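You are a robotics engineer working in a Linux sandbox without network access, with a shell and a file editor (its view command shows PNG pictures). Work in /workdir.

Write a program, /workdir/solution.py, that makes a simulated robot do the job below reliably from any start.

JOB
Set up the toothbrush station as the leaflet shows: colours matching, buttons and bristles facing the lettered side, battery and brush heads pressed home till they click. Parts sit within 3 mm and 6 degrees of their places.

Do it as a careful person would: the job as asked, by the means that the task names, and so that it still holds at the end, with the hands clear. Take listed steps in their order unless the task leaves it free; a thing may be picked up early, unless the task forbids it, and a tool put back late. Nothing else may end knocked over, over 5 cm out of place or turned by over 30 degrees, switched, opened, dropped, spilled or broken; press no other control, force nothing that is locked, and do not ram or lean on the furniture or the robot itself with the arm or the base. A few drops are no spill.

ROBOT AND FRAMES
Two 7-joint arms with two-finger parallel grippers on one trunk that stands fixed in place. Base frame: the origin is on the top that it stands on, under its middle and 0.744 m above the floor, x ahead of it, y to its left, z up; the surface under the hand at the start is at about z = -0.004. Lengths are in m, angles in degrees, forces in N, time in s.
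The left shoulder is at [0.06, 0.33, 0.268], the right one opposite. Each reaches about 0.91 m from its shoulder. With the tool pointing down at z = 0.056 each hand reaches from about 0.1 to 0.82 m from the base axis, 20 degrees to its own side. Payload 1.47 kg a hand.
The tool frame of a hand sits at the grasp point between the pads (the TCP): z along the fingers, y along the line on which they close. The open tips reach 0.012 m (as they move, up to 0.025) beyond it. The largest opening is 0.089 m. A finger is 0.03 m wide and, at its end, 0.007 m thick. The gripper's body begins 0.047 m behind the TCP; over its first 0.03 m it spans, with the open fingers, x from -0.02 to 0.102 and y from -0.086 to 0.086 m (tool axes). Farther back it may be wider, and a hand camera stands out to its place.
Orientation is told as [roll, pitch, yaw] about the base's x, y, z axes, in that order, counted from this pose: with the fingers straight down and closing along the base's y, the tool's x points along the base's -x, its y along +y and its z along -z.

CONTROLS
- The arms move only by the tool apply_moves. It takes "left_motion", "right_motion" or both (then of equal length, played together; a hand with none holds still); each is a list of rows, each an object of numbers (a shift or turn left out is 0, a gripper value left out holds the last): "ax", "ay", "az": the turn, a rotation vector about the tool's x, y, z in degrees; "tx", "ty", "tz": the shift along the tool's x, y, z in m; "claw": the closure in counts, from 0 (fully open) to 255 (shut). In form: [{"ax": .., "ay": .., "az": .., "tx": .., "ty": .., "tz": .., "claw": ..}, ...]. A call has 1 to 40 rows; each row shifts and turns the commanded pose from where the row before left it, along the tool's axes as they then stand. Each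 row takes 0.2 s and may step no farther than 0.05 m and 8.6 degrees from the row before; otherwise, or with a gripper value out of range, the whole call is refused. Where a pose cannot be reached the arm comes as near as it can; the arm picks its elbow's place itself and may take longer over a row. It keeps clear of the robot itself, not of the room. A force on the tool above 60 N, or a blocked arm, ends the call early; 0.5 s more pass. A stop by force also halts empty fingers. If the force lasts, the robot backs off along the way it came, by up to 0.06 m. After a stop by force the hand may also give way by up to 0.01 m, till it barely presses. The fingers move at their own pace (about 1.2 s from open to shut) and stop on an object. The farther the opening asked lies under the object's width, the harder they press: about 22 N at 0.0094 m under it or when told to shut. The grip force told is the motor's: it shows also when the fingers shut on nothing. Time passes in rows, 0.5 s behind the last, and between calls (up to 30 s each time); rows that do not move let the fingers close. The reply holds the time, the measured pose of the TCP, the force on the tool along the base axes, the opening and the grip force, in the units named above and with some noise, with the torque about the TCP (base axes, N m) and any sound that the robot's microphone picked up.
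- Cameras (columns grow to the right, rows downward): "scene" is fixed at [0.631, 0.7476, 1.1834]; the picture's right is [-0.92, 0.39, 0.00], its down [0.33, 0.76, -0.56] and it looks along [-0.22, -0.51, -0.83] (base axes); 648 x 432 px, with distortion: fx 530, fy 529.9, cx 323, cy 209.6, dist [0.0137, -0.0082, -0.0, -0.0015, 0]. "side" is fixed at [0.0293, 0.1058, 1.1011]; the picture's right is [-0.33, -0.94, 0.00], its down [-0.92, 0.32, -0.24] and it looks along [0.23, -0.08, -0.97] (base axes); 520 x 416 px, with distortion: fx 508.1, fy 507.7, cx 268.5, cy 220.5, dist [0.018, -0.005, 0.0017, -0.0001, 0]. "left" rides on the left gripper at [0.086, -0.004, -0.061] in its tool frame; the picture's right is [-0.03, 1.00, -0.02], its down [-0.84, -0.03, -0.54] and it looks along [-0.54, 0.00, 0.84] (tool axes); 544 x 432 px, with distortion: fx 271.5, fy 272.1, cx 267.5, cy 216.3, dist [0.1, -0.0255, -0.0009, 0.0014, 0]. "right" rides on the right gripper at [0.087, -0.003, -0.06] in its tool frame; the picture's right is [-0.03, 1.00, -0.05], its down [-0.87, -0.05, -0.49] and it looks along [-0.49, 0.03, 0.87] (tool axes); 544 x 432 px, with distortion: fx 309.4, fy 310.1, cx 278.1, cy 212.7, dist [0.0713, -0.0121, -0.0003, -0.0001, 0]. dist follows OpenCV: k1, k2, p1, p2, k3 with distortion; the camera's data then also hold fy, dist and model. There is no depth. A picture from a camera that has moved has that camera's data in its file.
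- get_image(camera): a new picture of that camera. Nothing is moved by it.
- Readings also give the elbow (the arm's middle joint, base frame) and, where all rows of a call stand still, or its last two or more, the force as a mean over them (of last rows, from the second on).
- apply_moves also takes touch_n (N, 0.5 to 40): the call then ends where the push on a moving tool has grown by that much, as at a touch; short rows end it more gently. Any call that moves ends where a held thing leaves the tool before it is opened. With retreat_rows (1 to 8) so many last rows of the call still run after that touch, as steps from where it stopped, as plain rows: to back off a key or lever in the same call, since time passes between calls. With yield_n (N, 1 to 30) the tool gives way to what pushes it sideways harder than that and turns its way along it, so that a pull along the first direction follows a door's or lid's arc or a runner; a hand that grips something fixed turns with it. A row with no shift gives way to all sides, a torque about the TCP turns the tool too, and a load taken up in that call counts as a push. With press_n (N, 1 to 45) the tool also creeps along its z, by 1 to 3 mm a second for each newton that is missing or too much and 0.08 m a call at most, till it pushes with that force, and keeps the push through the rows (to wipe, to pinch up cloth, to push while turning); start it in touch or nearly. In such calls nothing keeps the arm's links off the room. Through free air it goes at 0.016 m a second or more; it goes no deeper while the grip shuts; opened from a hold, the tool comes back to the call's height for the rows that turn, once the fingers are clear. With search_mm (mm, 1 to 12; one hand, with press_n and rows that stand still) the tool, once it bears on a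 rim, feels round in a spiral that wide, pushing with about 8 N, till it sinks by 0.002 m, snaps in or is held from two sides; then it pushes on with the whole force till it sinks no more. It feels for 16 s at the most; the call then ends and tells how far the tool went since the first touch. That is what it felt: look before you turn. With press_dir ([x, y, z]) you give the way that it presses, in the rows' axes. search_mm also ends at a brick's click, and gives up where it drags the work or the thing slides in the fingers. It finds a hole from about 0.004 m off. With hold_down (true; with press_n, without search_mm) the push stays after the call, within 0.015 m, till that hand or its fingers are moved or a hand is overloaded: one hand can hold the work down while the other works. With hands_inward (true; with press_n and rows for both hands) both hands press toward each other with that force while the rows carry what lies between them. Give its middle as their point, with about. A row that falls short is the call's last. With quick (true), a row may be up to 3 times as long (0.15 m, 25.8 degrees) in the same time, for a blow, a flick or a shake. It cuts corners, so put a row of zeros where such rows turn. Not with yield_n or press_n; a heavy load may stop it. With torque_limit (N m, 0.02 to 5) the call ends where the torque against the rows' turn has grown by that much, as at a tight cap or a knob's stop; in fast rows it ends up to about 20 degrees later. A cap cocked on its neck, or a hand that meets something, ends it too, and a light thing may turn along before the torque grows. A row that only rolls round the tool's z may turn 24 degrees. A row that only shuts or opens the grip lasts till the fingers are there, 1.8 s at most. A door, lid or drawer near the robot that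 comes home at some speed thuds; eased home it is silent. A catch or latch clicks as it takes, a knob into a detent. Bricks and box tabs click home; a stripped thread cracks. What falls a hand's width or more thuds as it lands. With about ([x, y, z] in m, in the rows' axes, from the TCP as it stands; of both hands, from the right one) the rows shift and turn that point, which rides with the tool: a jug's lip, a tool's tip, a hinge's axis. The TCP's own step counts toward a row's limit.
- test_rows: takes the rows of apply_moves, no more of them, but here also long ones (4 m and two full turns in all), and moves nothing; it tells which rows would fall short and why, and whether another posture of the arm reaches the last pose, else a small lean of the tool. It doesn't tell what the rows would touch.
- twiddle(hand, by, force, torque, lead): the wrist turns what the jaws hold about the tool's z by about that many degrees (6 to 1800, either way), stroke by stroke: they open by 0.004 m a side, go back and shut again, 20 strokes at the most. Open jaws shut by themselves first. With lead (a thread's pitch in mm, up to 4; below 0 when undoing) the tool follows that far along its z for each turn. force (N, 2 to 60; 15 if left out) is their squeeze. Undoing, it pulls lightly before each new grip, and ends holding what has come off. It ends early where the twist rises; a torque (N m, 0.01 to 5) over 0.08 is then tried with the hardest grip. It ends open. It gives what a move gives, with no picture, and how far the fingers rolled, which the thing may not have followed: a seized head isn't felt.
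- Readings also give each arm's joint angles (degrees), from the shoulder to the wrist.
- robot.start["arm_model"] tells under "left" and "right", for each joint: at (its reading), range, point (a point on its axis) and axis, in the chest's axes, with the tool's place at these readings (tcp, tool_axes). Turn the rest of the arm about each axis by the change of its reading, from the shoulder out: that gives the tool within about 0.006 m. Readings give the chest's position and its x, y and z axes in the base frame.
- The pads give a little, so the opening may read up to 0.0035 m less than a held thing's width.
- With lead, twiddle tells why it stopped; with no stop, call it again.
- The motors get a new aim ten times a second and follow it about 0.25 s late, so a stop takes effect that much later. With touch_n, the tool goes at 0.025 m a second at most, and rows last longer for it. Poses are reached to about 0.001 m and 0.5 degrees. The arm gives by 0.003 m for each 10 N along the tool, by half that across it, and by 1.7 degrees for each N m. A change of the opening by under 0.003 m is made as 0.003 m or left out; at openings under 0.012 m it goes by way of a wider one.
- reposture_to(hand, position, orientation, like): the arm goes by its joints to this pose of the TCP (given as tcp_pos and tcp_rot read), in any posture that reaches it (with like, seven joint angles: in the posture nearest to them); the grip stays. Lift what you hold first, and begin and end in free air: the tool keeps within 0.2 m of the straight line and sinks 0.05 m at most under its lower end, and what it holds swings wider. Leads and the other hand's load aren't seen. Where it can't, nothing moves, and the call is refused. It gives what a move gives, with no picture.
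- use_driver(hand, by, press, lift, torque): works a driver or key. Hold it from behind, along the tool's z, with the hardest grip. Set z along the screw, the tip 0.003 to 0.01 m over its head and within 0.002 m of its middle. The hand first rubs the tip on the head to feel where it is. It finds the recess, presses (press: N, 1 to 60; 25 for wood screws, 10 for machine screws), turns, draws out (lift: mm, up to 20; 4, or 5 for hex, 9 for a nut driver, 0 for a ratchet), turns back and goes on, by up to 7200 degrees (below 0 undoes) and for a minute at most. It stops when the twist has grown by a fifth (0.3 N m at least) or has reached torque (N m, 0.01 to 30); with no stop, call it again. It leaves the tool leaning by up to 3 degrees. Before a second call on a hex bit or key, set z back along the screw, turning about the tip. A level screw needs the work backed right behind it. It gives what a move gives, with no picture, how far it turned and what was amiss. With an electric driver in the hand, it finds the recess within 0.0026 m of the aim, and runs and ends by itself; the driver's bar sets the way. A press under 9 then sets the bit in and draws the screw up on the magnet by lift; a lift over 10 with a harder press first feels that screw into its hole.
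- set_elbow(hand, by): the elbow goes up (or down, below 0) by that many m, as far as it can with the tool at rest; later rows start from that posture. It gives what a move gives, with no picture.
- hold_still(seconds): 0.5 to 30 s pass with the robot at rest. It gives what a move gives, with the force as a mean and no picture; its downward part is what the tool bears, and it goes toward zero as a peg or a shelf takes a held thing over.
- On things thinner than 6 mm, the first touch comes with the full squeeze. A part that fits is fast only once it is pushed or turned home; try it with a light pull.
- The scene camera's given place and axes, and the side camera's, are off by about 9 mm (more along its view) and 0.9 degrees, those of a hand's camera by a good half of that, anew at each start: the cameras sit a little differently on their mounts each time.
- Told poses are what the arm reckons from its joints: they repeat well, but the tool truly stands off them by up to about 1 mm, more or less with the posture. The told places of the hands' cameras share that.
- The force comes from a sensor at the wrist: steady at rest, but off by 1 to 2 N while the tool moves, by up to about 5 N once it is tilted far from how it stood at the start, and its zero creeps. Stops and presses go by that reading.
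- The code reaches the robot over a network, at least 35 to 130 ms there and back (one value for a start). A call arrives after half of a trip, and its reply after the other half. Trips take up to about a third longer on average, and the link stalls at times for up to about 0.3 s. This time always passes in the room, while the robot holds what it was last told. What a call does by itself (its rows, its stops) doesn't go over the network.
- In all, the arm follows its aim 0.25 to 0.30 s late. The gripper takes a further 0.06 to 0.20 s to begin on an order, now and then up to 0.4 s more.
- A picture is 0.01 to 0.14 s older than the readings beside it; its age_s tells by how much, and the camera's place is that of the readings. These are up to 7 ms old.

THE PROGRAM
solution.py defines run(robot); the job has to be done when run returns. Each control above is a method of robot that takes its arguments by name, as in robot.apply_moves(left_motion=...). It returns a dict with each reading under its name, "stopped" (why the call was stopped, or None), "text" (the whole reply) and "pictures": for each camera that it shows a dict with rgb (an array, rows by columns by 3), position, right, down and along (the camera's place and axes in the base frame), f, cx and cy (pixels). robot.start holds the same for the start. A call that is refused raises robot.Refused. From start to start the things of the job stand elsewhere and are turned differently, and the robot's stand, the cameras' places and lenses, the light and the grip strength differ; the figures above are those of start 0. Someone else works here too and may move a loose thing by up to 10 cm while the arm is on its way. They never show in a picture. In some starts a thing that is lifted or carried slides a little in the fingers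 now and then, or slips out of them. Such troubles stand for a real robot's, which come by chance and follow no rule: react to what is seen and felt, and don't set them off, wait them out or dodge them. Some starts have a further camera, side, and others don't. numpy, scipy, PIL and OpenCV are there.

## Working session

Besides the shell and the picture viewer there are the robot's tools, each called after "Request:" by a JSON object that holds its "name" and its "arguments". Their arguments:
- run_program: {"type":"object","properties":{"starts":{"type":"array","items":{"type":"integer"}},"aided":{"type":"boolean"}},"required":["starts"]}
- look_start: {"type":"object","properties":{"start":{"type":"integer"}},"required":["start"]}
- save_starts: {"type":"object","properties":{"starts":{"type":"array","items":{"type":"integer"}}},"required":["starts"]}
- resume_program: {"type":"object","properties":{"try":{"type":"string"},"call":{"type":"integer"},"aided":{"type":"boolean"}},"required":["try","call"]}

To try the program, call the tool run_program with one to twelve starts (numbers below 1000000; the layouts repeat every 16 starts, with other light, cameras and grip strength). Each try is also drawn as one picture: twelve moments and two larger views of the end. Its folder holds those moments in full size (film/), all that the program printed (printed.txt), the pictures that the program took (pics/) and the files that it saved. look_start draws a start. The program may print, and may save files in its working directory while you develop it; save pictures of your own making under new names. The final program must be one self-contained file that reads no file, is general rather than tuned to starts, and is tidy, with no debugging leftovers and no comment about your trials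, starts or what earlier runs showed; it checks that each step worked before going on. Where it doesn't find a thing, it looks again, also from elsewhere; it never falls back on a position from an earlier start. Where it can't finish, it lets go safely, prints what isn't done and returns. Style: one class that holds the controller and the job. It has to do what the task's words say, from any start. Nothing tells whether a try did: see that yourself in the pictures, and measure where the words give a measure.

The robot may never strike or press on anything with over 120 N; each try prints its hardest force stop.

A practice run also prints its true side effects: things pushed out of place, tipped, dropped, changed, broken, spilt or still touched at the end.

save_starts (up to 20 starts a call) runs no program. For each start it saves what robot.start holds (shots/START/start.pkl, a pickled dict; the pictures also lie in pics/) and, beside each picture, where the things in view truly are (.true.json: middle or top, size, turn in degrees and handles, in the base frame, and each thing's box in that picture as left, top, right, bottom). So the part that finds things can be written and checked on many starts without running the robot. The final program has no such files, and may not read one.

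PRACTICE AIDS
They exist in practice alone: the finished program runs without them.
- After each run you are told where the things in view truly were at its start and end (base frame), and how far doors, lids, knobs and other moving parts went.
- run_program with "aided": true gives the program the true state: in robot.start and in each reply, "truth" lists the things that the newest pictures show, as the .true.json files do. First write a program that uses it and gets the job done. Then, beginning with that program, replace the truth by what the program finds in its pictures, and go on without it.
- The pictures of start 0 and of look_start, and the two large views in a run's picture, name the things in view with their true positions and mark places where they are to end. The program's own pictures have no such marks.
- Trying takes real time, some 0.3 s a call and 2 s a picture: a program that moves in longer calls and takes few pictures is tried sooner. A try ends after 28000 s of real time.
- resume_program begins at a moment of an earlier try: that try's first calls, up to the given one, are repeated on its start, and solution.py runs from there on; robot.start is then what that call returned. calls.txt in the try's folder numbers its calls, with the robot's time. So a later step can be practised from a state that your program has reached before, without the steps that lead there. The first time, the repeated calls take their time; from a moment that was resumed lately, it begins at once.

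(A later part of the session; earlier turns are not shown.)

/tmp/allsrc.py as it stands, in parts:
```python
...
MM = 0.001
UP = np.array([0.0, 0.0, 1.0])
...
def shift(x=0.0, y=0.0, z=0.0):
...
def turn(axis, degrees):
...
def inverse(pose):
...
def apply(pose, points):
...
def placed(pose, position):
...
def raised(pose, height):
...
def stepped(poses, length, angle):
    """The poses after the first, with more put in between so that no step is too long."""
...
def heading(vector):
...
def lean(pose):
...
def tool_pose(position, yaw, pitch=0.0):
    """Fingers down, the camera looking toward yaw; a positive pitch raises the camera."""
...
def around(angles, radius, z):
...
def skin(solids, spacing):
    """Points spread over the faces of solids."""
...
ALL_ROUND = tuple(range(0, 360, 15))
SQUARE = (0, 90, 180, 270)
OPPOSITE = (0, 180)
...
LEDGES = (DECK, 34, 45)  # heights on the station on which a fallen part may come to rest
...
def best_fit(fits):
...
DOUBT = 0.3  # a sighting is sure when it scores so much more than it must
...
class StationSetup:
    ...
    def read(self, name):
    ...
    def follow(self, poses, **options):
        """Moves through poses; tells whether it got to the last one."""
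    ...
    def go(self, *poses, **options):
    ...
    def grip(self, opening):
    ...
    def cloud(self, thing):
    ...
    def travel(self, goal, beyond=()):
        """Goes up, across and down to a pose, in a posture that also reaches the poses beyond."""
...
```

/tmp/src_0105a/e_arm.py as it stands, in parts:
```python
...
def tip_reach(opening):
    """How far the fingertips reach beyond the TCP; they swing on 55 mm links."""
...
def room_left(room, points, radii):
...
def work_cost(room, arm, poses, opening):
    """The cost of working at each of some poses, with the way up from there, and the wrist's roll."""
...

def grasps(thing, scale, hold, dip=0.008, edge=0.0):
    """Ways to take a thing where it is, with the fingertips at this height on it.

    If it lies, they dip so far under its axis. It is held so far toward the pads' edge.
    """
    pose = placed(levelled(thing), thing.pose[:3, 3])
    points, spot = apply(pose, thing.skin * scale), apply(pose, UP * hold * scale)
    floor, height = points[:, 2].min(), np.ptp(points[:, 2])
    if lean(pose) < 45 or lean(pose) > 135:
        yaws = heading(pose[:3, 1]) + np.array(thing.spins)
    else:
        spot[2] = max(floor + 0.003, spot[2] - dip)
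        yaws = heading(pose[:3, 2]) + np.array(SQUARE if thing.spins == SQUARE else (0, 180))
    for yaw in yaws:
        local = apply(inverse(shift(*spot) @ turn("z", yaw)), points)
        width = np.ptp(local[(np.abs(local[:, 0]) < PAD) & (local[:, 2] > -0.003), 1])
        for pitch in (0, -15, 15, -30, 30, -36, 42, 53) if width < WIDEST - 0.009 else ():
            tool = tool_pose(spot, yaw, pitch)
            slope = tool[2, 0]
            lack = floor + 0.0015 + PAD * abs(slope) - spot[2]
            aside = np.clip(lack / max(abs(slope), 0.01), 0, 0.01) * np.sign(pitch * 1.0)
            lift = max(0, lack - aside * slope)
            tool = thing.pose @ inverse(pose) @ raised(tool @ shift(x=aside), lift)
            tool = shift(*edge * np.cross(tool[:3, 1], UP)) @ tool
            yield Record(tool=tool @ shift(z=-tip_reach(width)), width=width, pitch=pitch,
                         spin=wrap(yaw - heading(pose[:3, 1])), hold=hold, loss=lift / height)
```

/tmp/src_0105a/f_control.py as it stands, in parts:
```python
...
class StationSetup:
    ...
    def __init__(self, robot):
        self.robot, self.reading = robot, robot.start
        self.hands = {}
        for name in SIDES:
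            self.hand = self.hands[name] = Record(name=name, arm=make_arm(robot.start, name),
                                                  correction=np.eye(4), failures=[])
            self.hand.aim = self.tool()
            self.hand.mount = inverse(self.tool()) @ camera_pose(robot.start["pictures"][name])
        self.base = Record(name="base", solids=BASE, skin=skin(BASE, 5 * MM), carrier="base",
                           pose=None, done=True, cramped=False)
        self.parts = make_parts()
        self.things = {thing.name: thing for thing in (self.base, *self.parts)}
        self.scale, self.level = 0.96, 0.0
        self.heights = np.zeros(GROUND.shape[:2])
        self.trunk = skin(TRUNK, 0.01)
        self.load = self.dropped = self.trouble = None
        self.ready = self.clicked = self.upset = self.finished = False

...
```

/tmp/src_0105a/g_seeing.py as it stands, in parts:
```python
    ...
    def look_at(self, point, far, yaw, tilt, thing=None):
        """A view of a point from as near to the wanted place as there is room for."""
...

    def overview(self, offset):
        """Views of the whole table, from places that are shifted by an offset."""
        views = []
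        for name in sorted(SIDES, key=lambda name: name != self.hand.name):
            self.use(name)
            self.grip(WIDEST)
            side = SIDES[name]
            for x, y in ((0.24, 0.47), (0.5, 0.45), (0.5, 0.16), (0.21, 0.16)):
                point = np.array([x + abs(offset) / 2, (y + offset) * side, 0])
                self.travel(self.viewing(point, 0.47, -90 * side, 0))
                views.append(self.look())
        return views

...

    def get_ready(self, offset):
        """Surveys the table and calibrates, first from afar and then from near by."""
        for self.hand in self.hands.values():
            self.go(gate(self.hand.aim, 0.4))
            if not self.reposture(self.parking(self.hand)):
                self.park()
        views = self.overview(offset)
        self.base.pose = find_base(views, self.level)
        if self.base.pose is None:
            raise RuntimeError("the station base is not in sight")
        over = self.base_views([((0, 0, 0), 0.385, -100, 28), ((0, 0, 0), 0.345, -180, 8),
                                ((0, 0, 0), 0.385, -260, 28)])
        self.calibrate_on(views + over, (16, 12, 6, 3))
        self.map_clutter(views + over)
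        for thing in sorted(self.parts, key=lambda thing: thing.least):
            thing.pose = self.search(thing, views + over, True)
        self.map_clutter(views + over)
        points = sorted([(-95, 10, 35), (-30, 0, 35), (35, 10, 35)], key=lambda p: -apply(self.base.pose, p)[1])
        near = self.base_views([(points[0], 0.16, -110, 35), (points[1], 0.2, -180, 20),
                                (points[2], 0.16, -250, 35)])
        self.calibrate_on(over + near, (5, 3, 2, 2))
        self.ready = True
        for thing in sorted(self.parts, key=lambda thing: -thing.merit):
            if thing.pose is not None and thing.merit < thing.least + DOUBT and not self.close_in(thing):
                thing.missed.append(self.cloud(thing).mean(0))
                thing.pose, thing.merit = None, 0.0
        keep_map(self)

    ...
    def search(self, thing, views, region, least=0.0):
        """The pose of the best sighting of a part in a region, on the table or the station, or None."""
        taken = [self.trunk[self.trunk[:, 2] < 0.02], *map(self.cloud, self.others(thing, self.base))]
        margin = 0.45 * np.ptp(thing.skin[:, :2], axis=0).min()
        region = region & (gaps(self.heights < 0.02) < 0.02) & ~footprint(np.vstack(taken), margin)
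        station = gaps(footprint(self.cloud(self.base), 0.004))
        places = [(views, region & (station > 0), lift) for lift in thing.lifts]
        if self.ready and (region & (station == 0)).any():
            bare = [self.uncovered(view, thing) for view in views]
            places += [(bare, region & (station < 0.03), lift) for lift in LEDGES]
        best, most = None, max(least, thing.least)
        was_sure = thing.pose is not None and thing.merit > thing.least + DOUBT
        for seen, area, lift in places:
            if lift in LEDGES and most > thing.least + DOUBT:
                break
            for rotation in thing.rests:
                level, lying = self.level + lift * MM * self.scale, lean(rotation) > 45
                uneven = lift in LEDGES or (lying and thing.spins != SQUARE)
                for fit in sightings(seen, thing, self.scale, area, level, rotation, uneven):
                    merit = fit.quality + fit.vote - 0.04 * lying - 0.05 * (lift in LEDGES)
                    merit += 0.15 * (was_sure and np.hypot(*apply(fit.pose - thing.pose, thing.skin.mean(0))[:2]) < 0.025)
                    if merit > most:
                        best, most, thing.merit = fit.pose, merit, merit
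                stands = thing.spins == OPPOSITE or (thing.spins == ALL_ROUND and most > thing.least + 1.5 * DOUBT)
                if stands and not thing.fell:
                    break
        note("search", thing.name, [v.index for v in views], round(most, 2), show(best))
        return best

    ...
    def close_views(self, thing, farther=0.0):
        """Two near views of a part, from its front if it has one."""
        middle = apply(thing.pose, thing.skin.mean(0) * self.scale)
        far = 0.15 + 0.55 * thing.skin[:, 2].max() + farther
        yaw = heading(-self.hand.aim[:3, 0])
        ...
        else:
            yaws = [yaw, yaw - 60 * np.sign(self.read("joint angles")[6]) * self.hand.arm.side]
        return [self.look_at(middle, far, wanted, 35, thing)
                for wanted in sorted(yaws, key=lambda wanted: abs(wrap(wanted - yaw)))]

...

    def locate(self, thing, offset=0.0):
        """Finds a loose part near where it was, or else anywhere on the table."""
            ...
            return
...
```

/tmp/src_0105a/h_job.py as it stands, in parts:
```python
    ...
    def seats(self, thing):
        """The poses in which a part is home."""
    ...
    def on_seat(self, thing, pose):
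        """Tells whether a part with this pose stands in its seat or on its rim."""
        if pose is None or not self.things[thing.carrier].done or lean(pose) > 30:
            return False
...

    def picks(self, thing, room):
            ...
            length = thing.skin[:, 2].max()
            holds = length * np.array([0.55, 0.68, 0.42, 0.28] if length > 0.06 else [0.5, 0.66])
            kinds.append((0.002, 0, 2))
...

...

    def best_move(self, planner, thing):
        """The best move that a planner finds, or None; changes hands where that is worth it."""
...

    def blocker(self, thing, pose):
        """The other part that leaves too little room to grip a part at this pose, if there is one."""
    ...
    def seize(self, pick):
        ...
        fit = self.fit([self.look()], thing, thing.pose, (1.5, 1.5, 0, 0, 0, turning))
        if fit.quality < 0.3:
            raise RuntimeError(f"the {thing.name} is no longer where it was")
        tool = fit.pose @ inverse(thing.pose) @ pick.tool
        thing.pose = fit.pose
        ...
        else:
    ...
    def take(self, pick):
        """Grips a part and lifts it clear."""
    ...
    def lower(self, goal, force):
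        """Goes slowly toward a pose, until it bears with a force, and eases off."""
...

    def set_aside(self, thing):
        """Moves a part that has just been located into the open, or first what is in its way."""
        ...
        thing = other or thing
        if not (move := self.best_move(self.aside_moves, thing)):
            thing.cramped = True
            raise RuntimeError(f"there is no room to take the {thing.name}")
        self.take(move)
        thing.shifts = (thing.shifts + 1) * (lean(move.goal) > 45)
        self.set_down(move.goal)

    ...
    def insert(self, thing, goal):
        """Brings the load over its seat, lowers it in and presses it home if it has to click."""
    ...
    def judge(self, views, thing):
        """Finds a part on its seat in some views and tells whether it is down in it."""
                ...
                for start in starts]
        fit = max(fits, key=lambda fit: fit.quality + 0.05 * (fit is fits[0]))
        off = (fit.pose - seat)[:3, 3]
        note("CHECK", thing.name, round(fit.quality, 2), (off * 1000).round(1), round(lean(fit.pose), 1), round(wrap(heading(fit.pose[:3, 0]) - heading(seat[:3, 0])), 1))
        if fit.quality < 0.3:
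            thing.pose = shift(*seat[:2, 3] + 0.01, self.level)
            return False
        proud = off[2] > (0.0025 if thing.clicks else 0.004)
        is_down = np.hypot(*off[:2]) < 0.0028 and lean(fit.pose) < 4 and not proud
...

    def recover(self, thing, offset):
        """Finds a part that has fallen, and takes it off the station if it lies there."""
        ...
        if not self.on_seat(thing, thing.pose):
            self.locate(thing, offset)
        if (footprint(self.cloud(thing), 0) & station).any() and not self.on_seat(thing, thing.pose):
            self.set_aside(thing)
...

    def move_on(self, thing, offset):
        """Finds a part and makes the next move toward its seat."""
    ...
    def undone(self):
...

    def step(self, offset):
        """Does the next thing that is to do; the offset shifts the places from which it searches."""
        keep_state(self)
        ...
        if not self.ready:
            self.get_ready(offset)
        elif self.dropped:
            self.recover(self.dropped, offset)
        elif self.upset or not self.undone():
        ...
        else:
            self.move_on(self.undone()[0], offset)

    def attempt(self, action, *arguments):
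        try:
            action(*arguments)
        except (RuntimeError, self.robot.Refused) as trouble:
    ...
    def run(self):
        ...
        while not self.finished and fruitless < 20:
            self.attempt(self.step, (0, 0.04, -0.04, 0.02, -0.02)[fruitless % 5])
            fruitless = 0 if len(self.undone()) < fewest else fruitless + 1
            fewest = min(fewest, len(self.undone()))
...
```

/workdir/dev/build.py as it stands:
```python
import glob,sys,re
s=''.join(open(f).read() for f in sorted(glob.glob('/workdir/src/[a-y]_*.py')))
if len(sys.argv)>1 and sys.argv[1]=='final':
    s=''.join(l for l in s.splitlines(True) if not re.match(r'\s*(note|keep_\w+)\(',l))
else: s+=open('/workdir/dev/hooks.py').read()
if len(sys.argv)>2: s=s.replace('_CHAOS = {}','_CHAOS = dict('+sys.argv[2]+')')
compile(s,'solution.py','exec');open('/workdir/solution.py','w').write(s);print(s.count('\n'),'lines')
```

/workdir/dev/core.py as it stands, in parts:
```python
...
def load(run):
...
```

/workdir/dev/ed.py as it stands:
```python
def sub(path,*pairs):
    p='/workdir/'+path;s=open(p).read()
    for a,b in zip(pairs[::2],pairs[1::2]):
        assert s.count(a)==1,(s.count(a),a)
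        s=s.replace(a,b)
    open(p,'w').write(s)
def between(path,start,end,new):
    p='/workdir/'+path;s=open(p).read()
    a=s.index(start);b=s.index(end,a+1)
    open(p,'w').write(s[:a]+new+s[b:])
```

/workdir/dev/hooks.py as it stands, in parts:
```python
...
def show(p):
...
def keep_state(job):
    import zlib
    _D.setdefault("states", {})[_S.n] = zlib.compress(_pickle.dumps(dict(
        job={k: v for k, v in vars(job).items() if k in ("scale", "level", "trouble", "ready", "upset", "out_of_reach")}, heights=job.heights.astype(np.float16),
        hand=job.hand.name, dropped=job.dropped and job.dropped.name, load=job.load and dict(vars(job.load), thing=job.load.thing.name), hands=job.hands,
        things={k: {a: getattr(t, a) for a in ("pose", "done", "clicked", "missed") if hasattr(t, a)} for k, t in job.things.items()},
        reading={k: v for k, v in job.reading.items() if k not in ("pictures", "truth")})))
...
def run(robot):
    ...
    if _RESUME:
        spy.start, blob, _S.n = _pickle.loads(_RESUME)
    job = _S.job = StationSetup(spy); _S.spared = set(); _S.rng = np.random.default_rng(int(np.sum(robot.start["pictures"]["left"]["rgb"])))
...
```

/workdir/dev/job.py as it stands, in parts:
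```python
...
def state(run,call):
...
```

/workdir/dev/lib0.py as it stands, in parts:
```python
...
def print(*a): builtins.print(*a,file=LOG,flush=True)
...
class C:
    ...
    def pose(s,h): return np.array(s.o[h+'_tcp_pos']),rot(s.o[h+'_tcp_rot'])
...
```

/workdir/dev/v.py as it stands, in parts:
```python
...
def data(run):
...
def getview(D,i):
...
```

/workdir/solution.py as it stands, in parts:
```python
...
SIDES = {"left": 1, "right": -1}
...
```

```bash
cd /workdir && cat > /tmp/e1.py <<'EOF'
import sys;sys.path.insert(0,'/workdir/dev')
from ed import *
sub('src/e_arm.py',
'''    If it lies, they dip so far under its axis. It is held so far toward the pads' edge.
''','''    If it lies, they dip so far under its axis; at half its length it may be taken endwise.
    It is held so far toward the pads' edge.
''',
'''np.array(SQUARE if thing.spins == SQUARE else (0, 180))''','''np.array(SQUARE if hold == thing.length / 2 else OPPOSITE)''')
sub('src/h_job.py',
'''np.array([0.55, 0.68, 0.42, 0.28] if length > 0.06 else [0.5, 0.66])''','''np.array([0.55, 0.68, 0.42, 0.28, 0.5] if length > 0.06 else [0.5, 0.66])''',
'''lean(pose) > 30:''','''lean(pose) > 40:''')
EOF
python /tmp/e1.py; cd dev; cat > t46.py <<'EOF'
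from job import *
import re
from t33 import why
core.note=lambda *a:None
CASES=(('016_start21','collar'),('016_start24','timer'),('016_start28','collar'),('015_start10','collar'))
def cases():
  for run,name in CASES:
    D=data(run);log=open(f'/workdir/runs/{run}/log.txt').read()
    ms=list(re.finditer(r'\[(\d+) \d+\] TROUBLE there is no room to take the (.*?) attempt',log))
    for m in (ms[0],ms[-1]):
        c=[c for c in D['states'] if c>=int(m[1])]
        if not c: c=[max(D['states'])]
        J,D=state(run,min(c));t=J.things[m[2]];J.use=lambda name,J=J:setattr(J,'hand',J.hands[name])
        print(run,m[1],t.name,core.show(t.pose),J.hand.name,'in base',(apply(inverse(J.base.pose),J.cloud(t).mean(0))*1000/J.scale).round(),[len(h.failures) for h in J.hands.values()])
        yield J,t
if __name__=='__main__':
  for J,t in cases():
    for t.cramped in (False,True):
        t0=time.time();m=J.best_move(J.aside_moves,t);b=J.blocker(t,t.pose)
        print('   ',t.cramped,m and (J.hand.name,round(m.cost,1),m.pitch,round(m.width,3),round(lean(m.goal))),b and b.name,round(time.time()-t0,1))
EOF
python t46.py; cat /tmp/t41a.txt | cut -c1-300
```

```text
016_start21 824 blue collar [0.2004 0.0215 0.0261] yaw -160.6 lean 90.0 left in base [-68.  -6.  31.] [0, 1]
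    False None None 16.7
    True None None 14.4
016_start21 986 blue collar [0.2036 0.0138 0.0261] yaw 20.3 lean 90.0 left in base [-69.  -6.  31.] [0, 1]
    False None None 16.8
    True None None 13.4
016_start24 340 timer [ 0.1406 -0.3601  0.0113] yaw 4.9 lean 90.0 right in base [-406.   26.   11.] [0, 3]
    False ('left', np.float64(11.0), -30, np.float64(0.076), 90) None 23.8
    True ('left', np.float64(11.0), -30, np.float64(0.076), 90) None 22.6
016_start24 493 timer [ 0.1409 -0.36    0.0113] yaw 4.9 lean 90.0 right in base [-406.   25.   11.] [0, 3]
    False ('left', np.float64(10.9), -30, np.float64(0.076), 90) None 23.6
    True ('left', np.float64(10.9), -30, np.float64(0.076), 90) None 21.5
016_start28 620 pink collar [0.2987 0.0102 0.0089] yaw 29.1 lean 90.0 left in base [ 78. -80.   9.] [7, 0]
    False ('left', np.float64(18.1), 53, np.float64(0.008), 90) None 29.5
    True ('left', np.float64(18.1), 53, np.float64(0.008), 90) None 27.7
016_start28 794 pink collar [0.2973 0.0096 0.0089] yaw -15.2 lean 90.0 left in base [ 78. -82.   9.] [8, 0]
    False ('right', np.float64(7.0), 0, np.float64(0.008), 90) None 54.3
    True ('right', np.float64(7.0), 0, np.float64(0.008), 90) None 42.5
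015_start10 728 pink collar [ 0.1028  0.4003 -0.0023] yaw -0.0 lean 0.0 left in base [-338. -226.    5.] [10, 0]
    False ('left', np.float64(19.6), -36, np.float64(0.019), 0) None 12.5
    True ('left', np.float64(19.6), -36, np.float64(0.019), 0) None 11.4
015_start10 883 pink collar [ 0.103   0.4001 -0.0023] yaw -0.0 lean 0.0 left in base [-338. -226.    5.] [11, 0]
    False ('left', np.float64(19.6), -36, np.float64(0.019), 0) None 12.5
    True ('left', np.float64(19.6), -36, np.float64(0.019), 0) None 11.1
015_start10 30:1mm+1L 34:1mm+0L 38:1mm+1 41:1mm+0 43:1mm-0 47:1mm+0 53:0mm+0 59:1mm+0 65:1mm+0
015_start11 28:1mm+0L 32:1mm-0L 36:2mm-0 57:1mm-0 59:1mm-0 65:1mm+1 71:1mm+0
015_start13 20:1mm+1L 24:1mm+0L 28:1mm+0 34:1mm+0 40:1mm-1 46:1mm-0
015_start14 22:2mm-0L 26:1mm-0L 30:1mm+0 36:2mm-0 42:2mm+1 44:1mm-1 46:2mm+1 52:2mm-0
015_start15 26:3mm-1L 30:2mm-0L 34:3mm+0L 38:1mm+0 44:1mm+0 50:1mm-2 57:1mm-0
015_start2 26:1mm-1L 29:1mm-2L 31:1mm+1L 35:1mm+0L 39:2mm+1 45:1mm+0 51:1mm-1 57:1mm+0
015_start3 24:0mm-0L 28:1mm-0 34:1mm-0 40:1mm-1 46:1mm-0
015_start6 24:1mm-0L 27:15mm-1L 32:None 34:1mm+0L 36:None 40:2mm+0 42:2mm+0 44:2mm+0 50:1mm-0 56:2mm-1 60:1mm-1 66:1mm-0
62 223.81994366645813
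```

```bash
cd /workdir && cat > /tmp/e2.py <<'EOF'
import sys;sys.path.insert(0,'/workdir/dev')
from ed import *
sub('src/e_arm.py',
'''def grasps(thing, scale, hold''','''def touches(point):
    """Poses of the tool, upright or leaning, whose shut fingertips rest on a point."""
    corners = [(x, y, tip_reach(0)) for x in (-0.015, 0.015) for y in (-0.007, 0.007)]
    eighths = range(0, 360, 45)
    for (slant, toward), yaw in itertools.product([(0, 0), *itertools.product((15, 30, 45), eighths)], eighths):
        tool = turn("z", toward) @ turn("y", slant) @ tool_pose((0, 0, 0), yaw)
        tips = apply(tool, corners)
        yield placed(tool, point - tips[tips[:, 2] < tips[:, 2].min() + MM].mean(0))


def grasps(thing, scale, hold''')
sub('src/h_job.py',
'''    def best_move(self, planner, thing):''','''    def drag_moves(self, thing):
        """The ways to draw a part toward the open, with the fingertips on top of it."""
        def openness(way):
            passage = room_left(room, upper + np.linspace(0.25, 1, 4)[:, None, None] * way, 0).min(1)
            above = room_left(room, upper.mean(0) + way + np.outer((0.01, 0.04, 0.08), UP), 0)
            return 20 * passage.clip(max=0.004).mean() + above.mean()

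        room, cloud = self.room(thing), self.cloud(thing)
        upper, top = (cloud[cloud[:, 2] > z] for z in (cloud[:, 2].mean(), cloud[:, 2].max() - MM))
        way = max(np.vstack([around(np.radians(ALL_ROUND), length, 0) for length in (0.02, 0.04)]), key=openness)
        frame = turn("z", heading(way))
        tools = [shift(*point) @ frame @ tool for tool in touches((0, 0, 0))
                 for point in (top.mean(0), top[top @ way >= np.percentile(top @ way, 75)].mean(0))]
        costs = work_cost(room, self.hand.arm, tools, 0)[0]
        return [Record(poses=[tool, shift(*way) @ tool], cost=cost + ((180 - lean(tool)) / 30) ** 2)
                for tool, cost in zip(tools, costs)]

    def best_move(self, planner, thing):''')
EOF
python /tmp/e2.py; cd dev; cat > t47.py <<'EOF'
from t46 import *
for J,t in cases():
    for t.cramped in (False,):
        t0=time.time();m=J.best_move(J.drag_moves,t)
        print('   ',t.cramped,m and (J.hand.name,round(m.cost,1),m.poses[0][:3,2].round(2),m.poses[0][:3,1].round(2),(m.poses[1]-m.poses[0])[:3,3].round(3),'base',(J.base.pose[:3,:3].T@(m.poses[1]-m.poses[0])[:3,3]).round(3)),round(time.time()-t0,1))
EOF
python t47.py
```

```text
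016_start21 824 blue collar [0.2004 0.0215 0.0261] yaw -160.6 lean 90.0 left in base [-68.  -6.  31.] [0, 1]
    False ('left', np.float64(3.6), array([-0.71,  0.  , -0.71]), array([-0., -1.,  0.]), array([0.014, 0.014, 0.   ]), 'base', array([-0.013,  0.015, -0.   ])) 2.7
016_start21 986 blue collar [0.2036 0.0138 0.0261] yaw 20.3 lean 90.0 left in base [-69.  -6.  31.] [0, 1]
    False ('left', np.float64(3.5), array([-0.71,  0.  , -0.71]), array([-0., -1.,  0.]), array([0.014, 0.014, 0.   ]), 'base', array([-0.013,  0.015, -0.   ])) 3.0
016_start24 340 timer [ 0.1406 -0.3601  0.0113] yaw 4.9 lean 90.0 right in base [-406.   26.   11.] [0, 3]
    False None 1.5
016_start24 493 timer [ 0.1409 -0.36    0.0113] yaw 4.9 lean 90.0 right in base [-406.   25.   11.] [0, 3]
    False None 1.5
016_start28 620 pink collar [0.2987 0.0102 0.0089] yaw 29.1 lean 90.0 left in base [ 78. -80.   9.] [7, 0]
    False ('left', np.float64(2.0), array([-0.48,  0.13, -0.87]), array([ 0.84, -0.22, -0.5 ]), array([ 0.039, -0.01 ,  0.   ]), 'base', array([ 0.001, -0.04 , -0.   ])) 2.4
016_start28 794 pink collar [0.2973 0.0096 0.0089] yaw -15.2 lean 90.0 left in base [ 78. -82.   9.] [8, 0]
    False ('left', np.float64(1.5), array([-0.48,  0.13, -0.87]), array([ 0.84, -0.22, -0.5 ]), array([ 0.039, -0.01 ,  0.   ]), 'base', array([ 0.001, -0.04 , -0.   ])) 2.4
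015_start10 728 pink collar [ 0.1028  0.4003 -0.0023] yaw -0.0 lean 0.0 left in base [-338. -226.    5.] [10, 0]
    False ('left', np.float64(2.5), array([-0.35, -0.61, -0.71]), array([ 0.35,  0.61, -0.71]), array([0.02 , 0.035, 0.   ]), 'base', array([-0.035,  0.02 , -0.   ])) 0.7
015_start10 883 pink collar [ 0.103   0.4001 -0.0023] yaw -0.0 lean 0.0 left in base [-338. -226.    5.] [11, 0]
    False ('left', np.float64(2.5), array([-0.35, -0.61, -0.71]), array([ 0.35,  0.61, -0.71]), array([0.02 , 0.035, 0.   ]), 'base', array([-0.035,  0.02 , -0.   ])) 0.7
```

```bash
cd /workdir && cat dev/resume.py; grep -n "CHECK timer\|TROUBLE\|search timer" runs/016_start20/log.txt | cut -c1-220 | sed -n 1,24p; grep -n "truth timer\|truth sand" runs/016_start20/log.txt | cut -c1-200 | tail -5
```

```text
# python dev/resume.py RUN CALL : dev build that goes on from a saved state
import sys,pickle,subprocess
run,call=sys.argv[1],int(sys.argv[2]);subprocess.run(['python','/workdir/dev/build.py'])
D=pickle.load(open(f'/workdir/runs/{run}/data.pkl','rb'));s=pickle.load(open('/workdir/shots/0/start.pkl','rb'))
for p in s['pictures'].values(): p.pop('rgb')
open('/workdir/solution.py','a').write('_RESUME = %r\n'%pickle.dumps((s,D['states'][call],call)))
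69:[66 74] search timer [0, 1, 2, 3, 4, 5, 6, 7, 8, 9, 10, 11, 12, 13] 1.61 [ 0.4798 -0.1516 -0.0072] yaw 0.0 lean 0.0
236:[212 364] search timer [34, 35] 1.46 [ 0.4801 -0.1522 -0.0081] yaw 0.0 lean 0.0
271:[238 407] CHECK timer 0.78 [ 0.1  0.  -0.1] 0.3 -0.0
292:[259 432] TROUBLE the floss slipped out of the fingers attempt>step>move_on>insert>travel>go>follow>arrived>check_grip
350:[316 505] CHECK timer 0.77 [ 0.1  0.2 -0.1] 0.1 -0.0
560:[489 777] TROUBLE the green handle slipped out of the fingers attempt>step>move_on>insert>travel>go>follow>arrived>check_grip
630:[551 886] CHECK timer 0.11 [0.8 0.2 9.7] 0.3 0.0
639:[559 892] CHECK timer 0.03 [0.7 0.8 0.4] 0.2 -0.0
690:[607 938] search timer [104, 105] 0.72 None
695:[615 948] search timer [106, 107] 0.84 [ 0.111  -0.0551  0.0129] yaw 0.0 lean 0.0
700:[623 958] search timer [108, 109] 0.78 [ 0.1089 -0.0551  0.0129] yaw 0.0 lean 0.0
707:[629 972] TROUBLE the timer is no longer where it was attempt>step>move_on>take>seize
716:[640 982] search timer [111, 112] 0.72 [ 0.1092 -0.0545  0.0129] yaw 0.0 lean 0.0
723:[646 996] TROUBLE the timer is no longer where it was attempt>step>move_on>take>seize
732:[657 1005] search timer [114, 115] 0.72 [ 0.1093 -0.0543  0.0129] yaw -0.0 lean 0.0
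740:[663 1019] TROUBLE the timer is no longer where it was attempt>step>move_on>take>seize
749:[674 1029] search timer [117, 118] 0.72 None
754:[682 1036] search timer [119, 120] 0.85 [ 0.1115 -0.0545  0.0129] yaw 0.0 lean 0.0
759:[690 1043] search timer [121, 122] 0.75 [ 0.1108 -0.0561  0.0129] yaw 0.0 lean 0.0
766:[696 1056] TROUBLE the timer is no longer where it was attempt>step>move_on>take>seize
775:[707 1066] search timer [124, 125] 0.72 [ 0.0938 -0.0555 -0.0081] yaw -0.0 lean 0.0
782:[713 1076] TROUBLE the timer is no longer where it was attempt>step>move_on>take>seize
791:[724 1085] search timer [127, 128] 0.72 None
796:[732 1093] search timer [129, 130] 0.93 [ 0.1098 -0.0559  0.0129] yaw -0.0 lean 0.0
16:[7 14]    truth sand timer [0.48, -0.152, 0.03] 152.0 0
251:[225 392]    truth sand timer [0.126, -0.024, 0.072] -149.0 0
264:[234 402]    truth sand timer [0.126, -0.024, 0.051] -148.0 0
570:[497 788]    truth sand timer [0.118, -0.039, 0.052] -158.0 31
```

```bash
cd /workdir && cat > /tmp/e3.py <<'EOF'
import sys;sys.path.insert(0,'/workdir/dev')
from ed import *
sub('src/h_job.py',
'''        fit = max(fits, key=lambda fit: fit.quality + 0.05 * (fit is fits[0]))
''','''        fit = max(fits, key=lambda fit: fit.quality + 0.05 * (fit is fits[0]))
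        if fit.quality < 0.4 and not thing.clicked:
            starts = [raised(seat, 0.004) @ turn("z", toward) @ turn("y", slant) @ turn("z", -toward)
                      for slant in (10, 20, 30) for toward in range(0, 360, 30)]
            askew = best_fit(self.fit(views, thing, start, (2, 2, 2, 5, 5, 0)) for start in starts)
            fit = askew if askew.quality > max(0.45, fit.quality + 0.2) else fit
''',
'''        if not (move := self.best_move(self.aside_moves, thing)):
            thing.cramped = True
            raise RuntimeError(f"there is no room to take the {thing.name}")
        self.take(move)
''','''        move = self.best_move(self.aside_moves, thing)
        if move is None or move.cost > 12:
            if drag := self.best_move(self.drag_moves, thing):
                return self.drag(thing, *drag.poses)
        if move is None:
            thing.cramped = True
            raise RuntimeError(f"there is no room to take the {thing.name}")
        self.take(move)
''',
'''    def set_aside(self, thing):''','''    def drag(self, thing, first, last):
        """Bears lightly on a part with the shut fingertips and draws it along."""
        self.grip(0)
        self.travel(raised(first, 0.01) @ shift(z=-0.02), [first, last])
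        self.hand.failures.append((first, 5))
        self.go(raised(first, 0.008), touch_n=4)
        self.lower(raised(first, -0.006), 3)
        bearing, way = raised(self.tool(), -0.0015), last @ inverse(first)
        self.follow(stepped([self.hand.aim, bearing, way @ bearing], 0.004, 1))
        thing.pose = way @ thing.pose
        self.go(raised(self.hand.aim, 0.012), raised(self.hand.aim, 0.02) @ shift(z=-0.02))

    def set_aside(self, thing):''')
EOF
python /tmp/e3.py; cd dev; cat > t48.py <<'EOF'
from job import *
import re
run='016_start20';D=data(run);print(sorted(D['states']))
J,D=state(run,max(c for c in D['states'] if c<551));t=J.things['timer']
log=open(f'/workdir/runs/{run}/log.txt').read()
ids=[eval(m) for m in re.findall(r'\[55\d \d+\]\s+fit \d+ timer (\[.*?\])',log)];print(ids)
for i in (ids[0],ids[-1]):
    t.pose=J.seats(t)[0];t0=time.time();print(J.judge([getview(D,k) for k in i],t),core.show(t.pose),apply(t.pose,UP*.039*J.scale),time.time()-t0)
J.use=lambda name,J=J:setattr(J,'hand',J.hands[name])
print(J.on_seat(t,t.pose));m=J.best_move(J.home_moves,t);print(m and (m.cost,m.pitch,lean(m.poses[0]),lean(m.poses[1])))
EOF
python t48.py
```

```text
[0, 94, 123, 149, 200, 238, 259, 287, 296, 316, 350, 390, 426, 461, 489, 520, 529, 599, 629, 646, 663, 696, 713, 746, 779, 796, 813, 830, 847, 880, 897, 914, 947]
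[[90, 91], [90, 91], [90, 91], [90, 91, 92, 93], [90, 91, 92, 93], [90, 91, 92, 93]]
CHECK timer 0.66 [ 2.  -0.2  6.5] 29.2 -0.1
False [ 0.1275 -0.0241  0.0194] yaw 164.9 lean 29.2 [ 0.1183 -0.0398  0.0518] 1.087371587753296
CHECK timer 0.64 [ 1.5 -0.2  6.1] 29.2 -0.1
False [ 0.127 -0.024  0.019] yaw 164.8 lean 29.2 [ 0.1179 -0.0397  0.0514] 1.7651400566101074
True
(np.float64(1.9883951270693936), -30, np.float64(152.2717580925367), np.float64(149.9999999999996))
```

```bash
cd /workdir && cat > /tmp/e4.py <<'EOF'
import sys;sys.path.insert(0,'/workdir/dev')
from ed import *
sub('src/h_job.py',
'def recover(self, thing, offset):','def recover(self, thing):',
'''            self.locate(thing, offset)
        if (footprint''','''            self.locate(thing)
        if (footprint''',
'def move_on(self, thing, offset):','def move_on(self, thing):',
'self.locate(thing, offset)','self.locate(thing)',
'''    def step(self, offset):
        """Does the next thing that is to do; the offset shifts the places from which it searches."""''','''    def step(self):
        """Does the next thing that is to do."""''',
'self.get_ready(offset)','self.get_ready()',
'self.recover(self.dropped, offset)','self.recover(self.dropped)',
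'self.move_on(self.undone()[0], offset)','self.move_on(self.undone()[0])',
'''    def attempt(self, action, *arguments):
        try:
            action(*arguments)''','''    def attempt(self, action):
        try:
            action()''',
'''            self.attempt(self.step, (0, 0.04, -0.04, 0.02, -0.02)[fruitless % 5])
''','''            self.variation = (0, 0, 1, -1, 0.5, -0.5)[fruitless % 6]
            self.attempt(self.step)
''',
'''        if fit.quality < 0.3:
            raise RuntimeError(f"the {thing.name} is no longer where it was")''','''        if fit.quality < 0.3:
            thing.missed.append(self.cloud(thing).mean(0))
            raise RuntimeError(f"the {thing.name} is no longer where it was")''',
'''        if fit.quality < 0.3:
            thing.pose = shift(*seat''','''        if fit.quality < 0.33:
            thing.pose = shift(*seat''')
sub('src/f_control.py','''        self.scale, self.level = 0.96, 0.0
''','''        self.scale, self.level = 0.96, 0.0
        self.variation = 0.0  # shifts the places from which it looks, when it has to look again
''')
sub('src/g_seeing.py',
'''    def overview(self, offset):
        """Views of the whole table, from places that are shifted by an offset."""
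        views = []
''','''    def overview(self):
        """Views of the whole table."""
        views, offset = [], 0.04 * self.variation
''',
'def get_ready(self, offset):','def get_ready(self):',
'''        views = self.overview(offset)
        self.base.pose''','''        views = self.overview()
        self.base.pose''',
'def locate(self, thing, offset=0.0):','def locate(self, thing):',
'views = self.overview(offset)','views = self.overview()',
'self.look_at(middle, far, wanted, 35, thing)','self.look_at(middle, far, wanted + 20 * self.variation, 35, thing)',
'''                    merit = fit.quality + fit.vote - 0.04 * lying - 0.05 * (lift in LEDGES)
                    merit += 0.15 * (was_sure and np.hypot(*apply(fit.pose - thing.pose, thing.skin.mean(0))[:2]) < 0.025)
''','''                    middle = apply(fit.pose, thing.skin.mean(0) * self.scale)
                    merit = (fit.quality + fit.vote - 0.04 * lying - 0.05 * (lift in LEDGES)
                             + sum(bonus for spot, bonus in known if np.hypot(*(middle - spot)[:2]) < 0.025))
''',
'''        was_sure = thing.pose is not None and thing.merit > thing.least + DOUBT
''','''        known = [(spot, -0.07) for spot in thing.missed]
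        if thing.pose is not None and thing.merit > thing.least + DOUBT:
            known.append((self.cloud(thing).mean(0), 0.15))
''')
EOF
python /tmp/e4.py; grep -n "missed" src/*.py | cut -c1-170; grep -n "STATE" runs/016_start21/log.txt | sed -n 18,26p;  grep -n "STATE" runs/016_start28/log.txt | sed -n 14,22p; grep -n "STATE" runs/015_start10/log.txt | sed -n 18,26p;  grep "STATE" runs/016_start24/log.txt | sed -n 6,12p; grep -n -B1 -A1 "CHAOS" runs/016_start24/log.txt | cut -c1-100; sed -n 338,342p runs/016_start24/calls.txt
```

```text
src/b_models.py:40:                  pose=None, done=False, clicked=False, cramped=False, fell=False, shifts=0, merit=0.0, missed=[],
src/d_search.py:58:    """Above zero where a thing's mark shows at this pose, below zero where it is missed."""
src/g_seeing.py:125:                thing.missed.append(self.cloud(thing).mean(0))
src/g_seeing.py:149:        known = [(spot, -0.07) for spot in thing.missed]
src/g_seeing.py:229:        thing.pose = self.search(thing, views, ~footprint(np.reshape(thing.missed, (-1, 3)), 0.03))
src/g_seeing.py:234:            thing.missed.append(self.cloud(thing).mean(0))
src/h_job.py:157:            thing.missed.append(self.cloud(thing).mean(0))
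623:[536 962] STATE
674:[576 1028] STATE
720:[612 1081] STATE
742:[631 1108] STATE
759:[650 1128] STATE
816:[704 1181] STATE
847:[731 1252] STATE
894:[768 1314] STATE
917:[789 1342] STATE
505:[434 770] STATE
556:[474 843] STATE
601:[508 909] STATE
646:[544 977] STATE
692:[580 1028] STATE
715:[601 1058] STATE
732:[620 1078] STATE
741:[629 1109] STATE
750:[638 1136] STATE
901:[739 1247] STATE
912:[748 1265] STATE
923:[757 1287] STATE
934:[766 1306] STATE
945:[775 1326] STATE
956:[784 1344] STATE
967:[793 1364] STATE
978:[802 1384] STATE
989:[811 1403] STATE
[242 444] STATE
[286 504] STATE
[305 534] STATE
[332 558] STATE
[340 564] STATE
[349 582] STATE
[358 599] STATE
187-[168 281] travel 0.0 0.189 spin 40
188:[170 281] CHAOS cup 2 9
189-[170 285]     . apply r 11  [0.4021, -0.2174, 0.189] [0.0, 0.0, -28.0] F [0.3, 0.5, 0.0] w 0.0 q
--
350-[303 529] travel 0.0 0.258 spin 7
351:[305 529] CHAOS timer 6 21
352-[305 534]     . apply r 15  [0.3245, -0.2001, 0.2577] [-0.1, -36.0, -140.8] F [0.3, 0.8, 0.2] w 
338 561.9 s test_rows
339 563.5 s apply_moves
340 563.6 s get_image
341 577.5 s apply_moves
342 577.9 s test_rows
```

```bash
cd /workdir && cat > dev/resume.py <<'EOF'
# python dev/resume.py RUN:CALL ... : dev build that goes on from saved states (chosen by the readings)
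import sys,pickle,subprocess
subprocess.run(['python','/workdir/dev/build.py'])
s=pickle.load(open('/workdir/shots/0/start.pkl','rb'));out=[]
for p in s['pictures'].values(): p.pop('rgb')
for a in sys.argv[1:]:
    run,call=a.split(':');D=pickle.load(open(f'/workdir/runs/{run}/data.pkl','rb'));out.append((s,D['states'][int(call)],int(call)))
open('/workdir/solution.py','a').write('_RESUME = %r\n'%pickle.dumps(out))
EOF
python - <<'EOF'
import sys;sys.path.insert(0,'/workdir/dev')
from ed import *
sub('dev/hooks.py','''        spy.start, blob, _S.n = _pickle.loads(_RESUME)''','''        import zlib
        spy.start, blob, _S.n = min(_pickle.loads(_RESUME), key=lambda r: sum(np.abs(np.subtract(_pickle.loads(zlib.decompress(r[1]))["reading"][h + "_tcp_pos"], robot.start[h + "_tcp_pos"])).sum() for h in SIDES))''',
'("pose", "done", "clicked", "missed")','("pose", "done", "clicked", "missed", "fell", "merit", "shifts", "cramped")')
EOF
python dev/resume.py 016_start21:789 016_start28:601 016_start24:305 015_start10:$(grep -A3 "collar slipped" runs/015_start10/log.txt | grep STATE | tail -1 | sed 's/\[\([0-9]*\) .*/\1/'); grep  "collar slipped" runs/015_start10/log.txt runs/016_start2[18]/log.txt | cut -c1-100
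```

```text
2054 lines
runs/015_start10/log.txt:[683 1184] TROUBLE the pink collar slipped out of the fingers attempt>step>
runs/016_start21/log.txt:[789 1342] TROUBLE the blue collar slipped out of the fingers attempt>step>
runs/016_start28/log.txt:[601 1058] TROUBLE the pink collar slipped out of the fingers attempt>step>
```

Request:
{"name": "resume_program", "arguments": {"try": "015_start10", "call": 683, "aided": true}}

```text
start 10: the program crashed; ended at 1185 s after 0 calls; force stops 0; side effects: none; picture: runs/017_start10/film.png
truly, at the start (base frame, m): station base middle [0.329, 0.063, 0.02], turned -90.0 degrees; blue toothbrush handle middle [0.452, 0.402, 0.078], turned -126.0 degrees; blue brush collar middle [0.228, 0.288, 0.001], turned 71.0 degrees; pink toothbrush handle middle [0.275, 0.257, 0.078], turned -75.0 degrees; green toothbrush handle middle [0.359, 0.339, 0.078], turned -119.0 degrees; green brush collar middle [0.469, 0.084, 0.001], turned -63.0 degrees; floss box middle [0.151, -0.092, 0.02], turned 143.0 degrees; sand timer middle [0.477, -0.254, 0.037], turned 34.0 degrees; rinse cup middle [0.537, -0.268, 0.035], turned 108.0 degrees; brush head middle [0.358, -0.174, 0.048], turned -81.0 degrees; brush head middle [0.344, -0.207, 0.048], turned -105.0 degrees; brush head middle [0.352, -0.251, 0.048], turned -76.0 degrees; battery pack middle [0.152, 0.004, 0.008], turned -33.0 degrees; lid middle [0.665, -0.318, 0.264], turned -46.0 degrees; laundry detergent middle [0.665, -0.318, 0.139], turned -46.0 degrees; leaflet middle [0.61, 0.067, 0.129], turned -90.0 degrees
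truly, at the end (base frame, m): station base middle [0.329, 0.063, 0.02], turned -90.0 degrees; blue toothbrush handle middle [0.303, 0.172, 0.1], turned -88.0 degrees; blue brush collar middle [0.303, 0.173, 0.158], turned 56.0 degrees; pink toothbrush handle middle [0.304, 0.113, 0.1], turned -89.0 degrees; pink brush collar middle [0.14, 0.383, 0.023], turned -19.0 degrees; green toothbrush handle middle [0.305, 0.052, 0.1], turned -90.0 degrees; green brush collar middle [0.469, 0.084, 0.001], turned -63.0 degrees; floss box middle [0.373, 0.018, 0.042], turned 91.0 degrees; sand timer middle [0.371, -0.051, 0.059], turned 64.0 degrees; rinse cup middle [0.308, -0.027, 0.057], turned 93.0 degrees; brush head middle [0.358, -0.174, 0.048], turned -81.0 degrees; brush head middle [0.344, -0.207, 0.048], turned -105.0 degrees; brush head middle [0.352, -0.251, 0.048], turned -76.0 degrees; battery pack middle [0.372, 0.143, 0.037], turned -90.0 degrees; parts bin middle [0.386, -0.485, 0.059], turned -83.0 degrees; parts bin middle [0.396, 0.578, 0.059], turned -100.0 degrees
Traceback (most recent call last):
  File "solution.py", line 2047, in run
    job = _S.job = StationSetup(spy); _S.spared = set(); _S.rng = np.random.default_rng(int(np.sum(robot.start["pictures"]["left"]["rgb"])))
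                                                                                                   ~~~~~~~~~~~~~~~~~~~~~~~^^^^^^^^
KeyError: 'left'
```

```bash
cd /workdir && sed -i 's/np.random.default_rng(int(np.sum(robot.start\["pictures"\]\["left"\]\["rgb"\])))/np.random.default_rng(0 if _RESUME else int(np.sum(robot.start["pictures"]["left"]["rgb"])))/' dev/hooks.py && python dev/resume.py 016_start21:789 016_start28:601 016_start24:305 015_start10:683
```

```text
2054 lines
```

Request:
{"name": "resume_program", "arguments": {"try": "015_start10", "call": 683, "aided": true}}

```text
start 10: the program ran to its end; ended at 2105 s after 592 calls; force stops 0; side effects: none; picture: runs/018_start10/film.png
truly, at the start (base frame, m): station base middle [0.329, 0.063, 0.02], turned -90.0 degrees; blue toothbrush handle middle [0.452, 0.402, 0.078], turned -126.0 degrees; blue brush collar middle [0.228, 0.288, 0.001], turned 71.0 degrees; pink toothbrush handle middle [0.275, 0.257, 0.078], turned -75.0 degrees; green toothbrush handle middle [0.359, 0.339, 0.078], turned -119.0 degrees; green brush collar middle [0.469, 0.084, 0.001], turned -63.0 degrees; floss box middle [0.151, -0.092, 0.02], turned 143.0 degrees; sand timer middle [0.477, -0.254, 0.037], turned 34.0 degrees; rinse cup middle [0.537, -0.268, 0.035], turned 108.0 degrees; brush head middle [0.358, -0.174, 0.048], turned -81.0 degrees; brush head middle [0.344, -0.207, 0.048], turned -105.0 degrees; brush head middle [0.352, -0.251, 0.048], turned -76.0 degrees; battery pack middle [0.152, 0.004, 0.008], turned -33.0 degrees; lid middle [0.665, -0.318, 0.264], turned -46.0 degrees; laundry detergent middle [0.665, -0.318, 0.139], turned -46.0 degrees; leaflet middle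 [0.61, 0.067, 0.129], turned -90.0 degrees
truly, at the end (base frame, m): station base middle [0.332, 0.062, 0.02], turned -91.0 degrees; blue toothbrush handle middle [0.307, 0.172, 0.1], turned -89.0 degrees; blue brush collar middle [0.307, 0.173, 0.158], turned 55.0 degrees; pink toothbrush handle middle [0.307, 0.112, 0.1], turned -90.0 degrees; pink brush collar middle [0.308, 0.113, 0.158], turned -148.0 degrees; green toothbrush handle middle [0.307, 0.052, 0.1], turned -91.0 degrees; green brush collar middle [0.308, 0.052, 0.158], turned -98.0 degrees; floss box middle [0.375, 0.017, 0.042], turned 90.0 degrees; sand timer middle [0.372, -0.052, 0.059], turned 63.0 degrees; rinse cup middle [0.31, -0.027, 0.057], turned 92.0 degrees; brush head middle [0.305, 0.052, 0.203], turned -90.0 degrees; brush head middle [0.305, 0.113, 0.204], turned -91.0 degrees; brush head middle [0.305, 0.172, 0.203], turned -90.0 degrees; battery pack middle [0.377, 0.141, 0.037], turned -90.0 degrees; parts bin middle [0.386, -0.485, 0.059], turned -83.0 degrees; parts bin middle [0.396, 0.578, 0.059], turned -100.0 degrees
```

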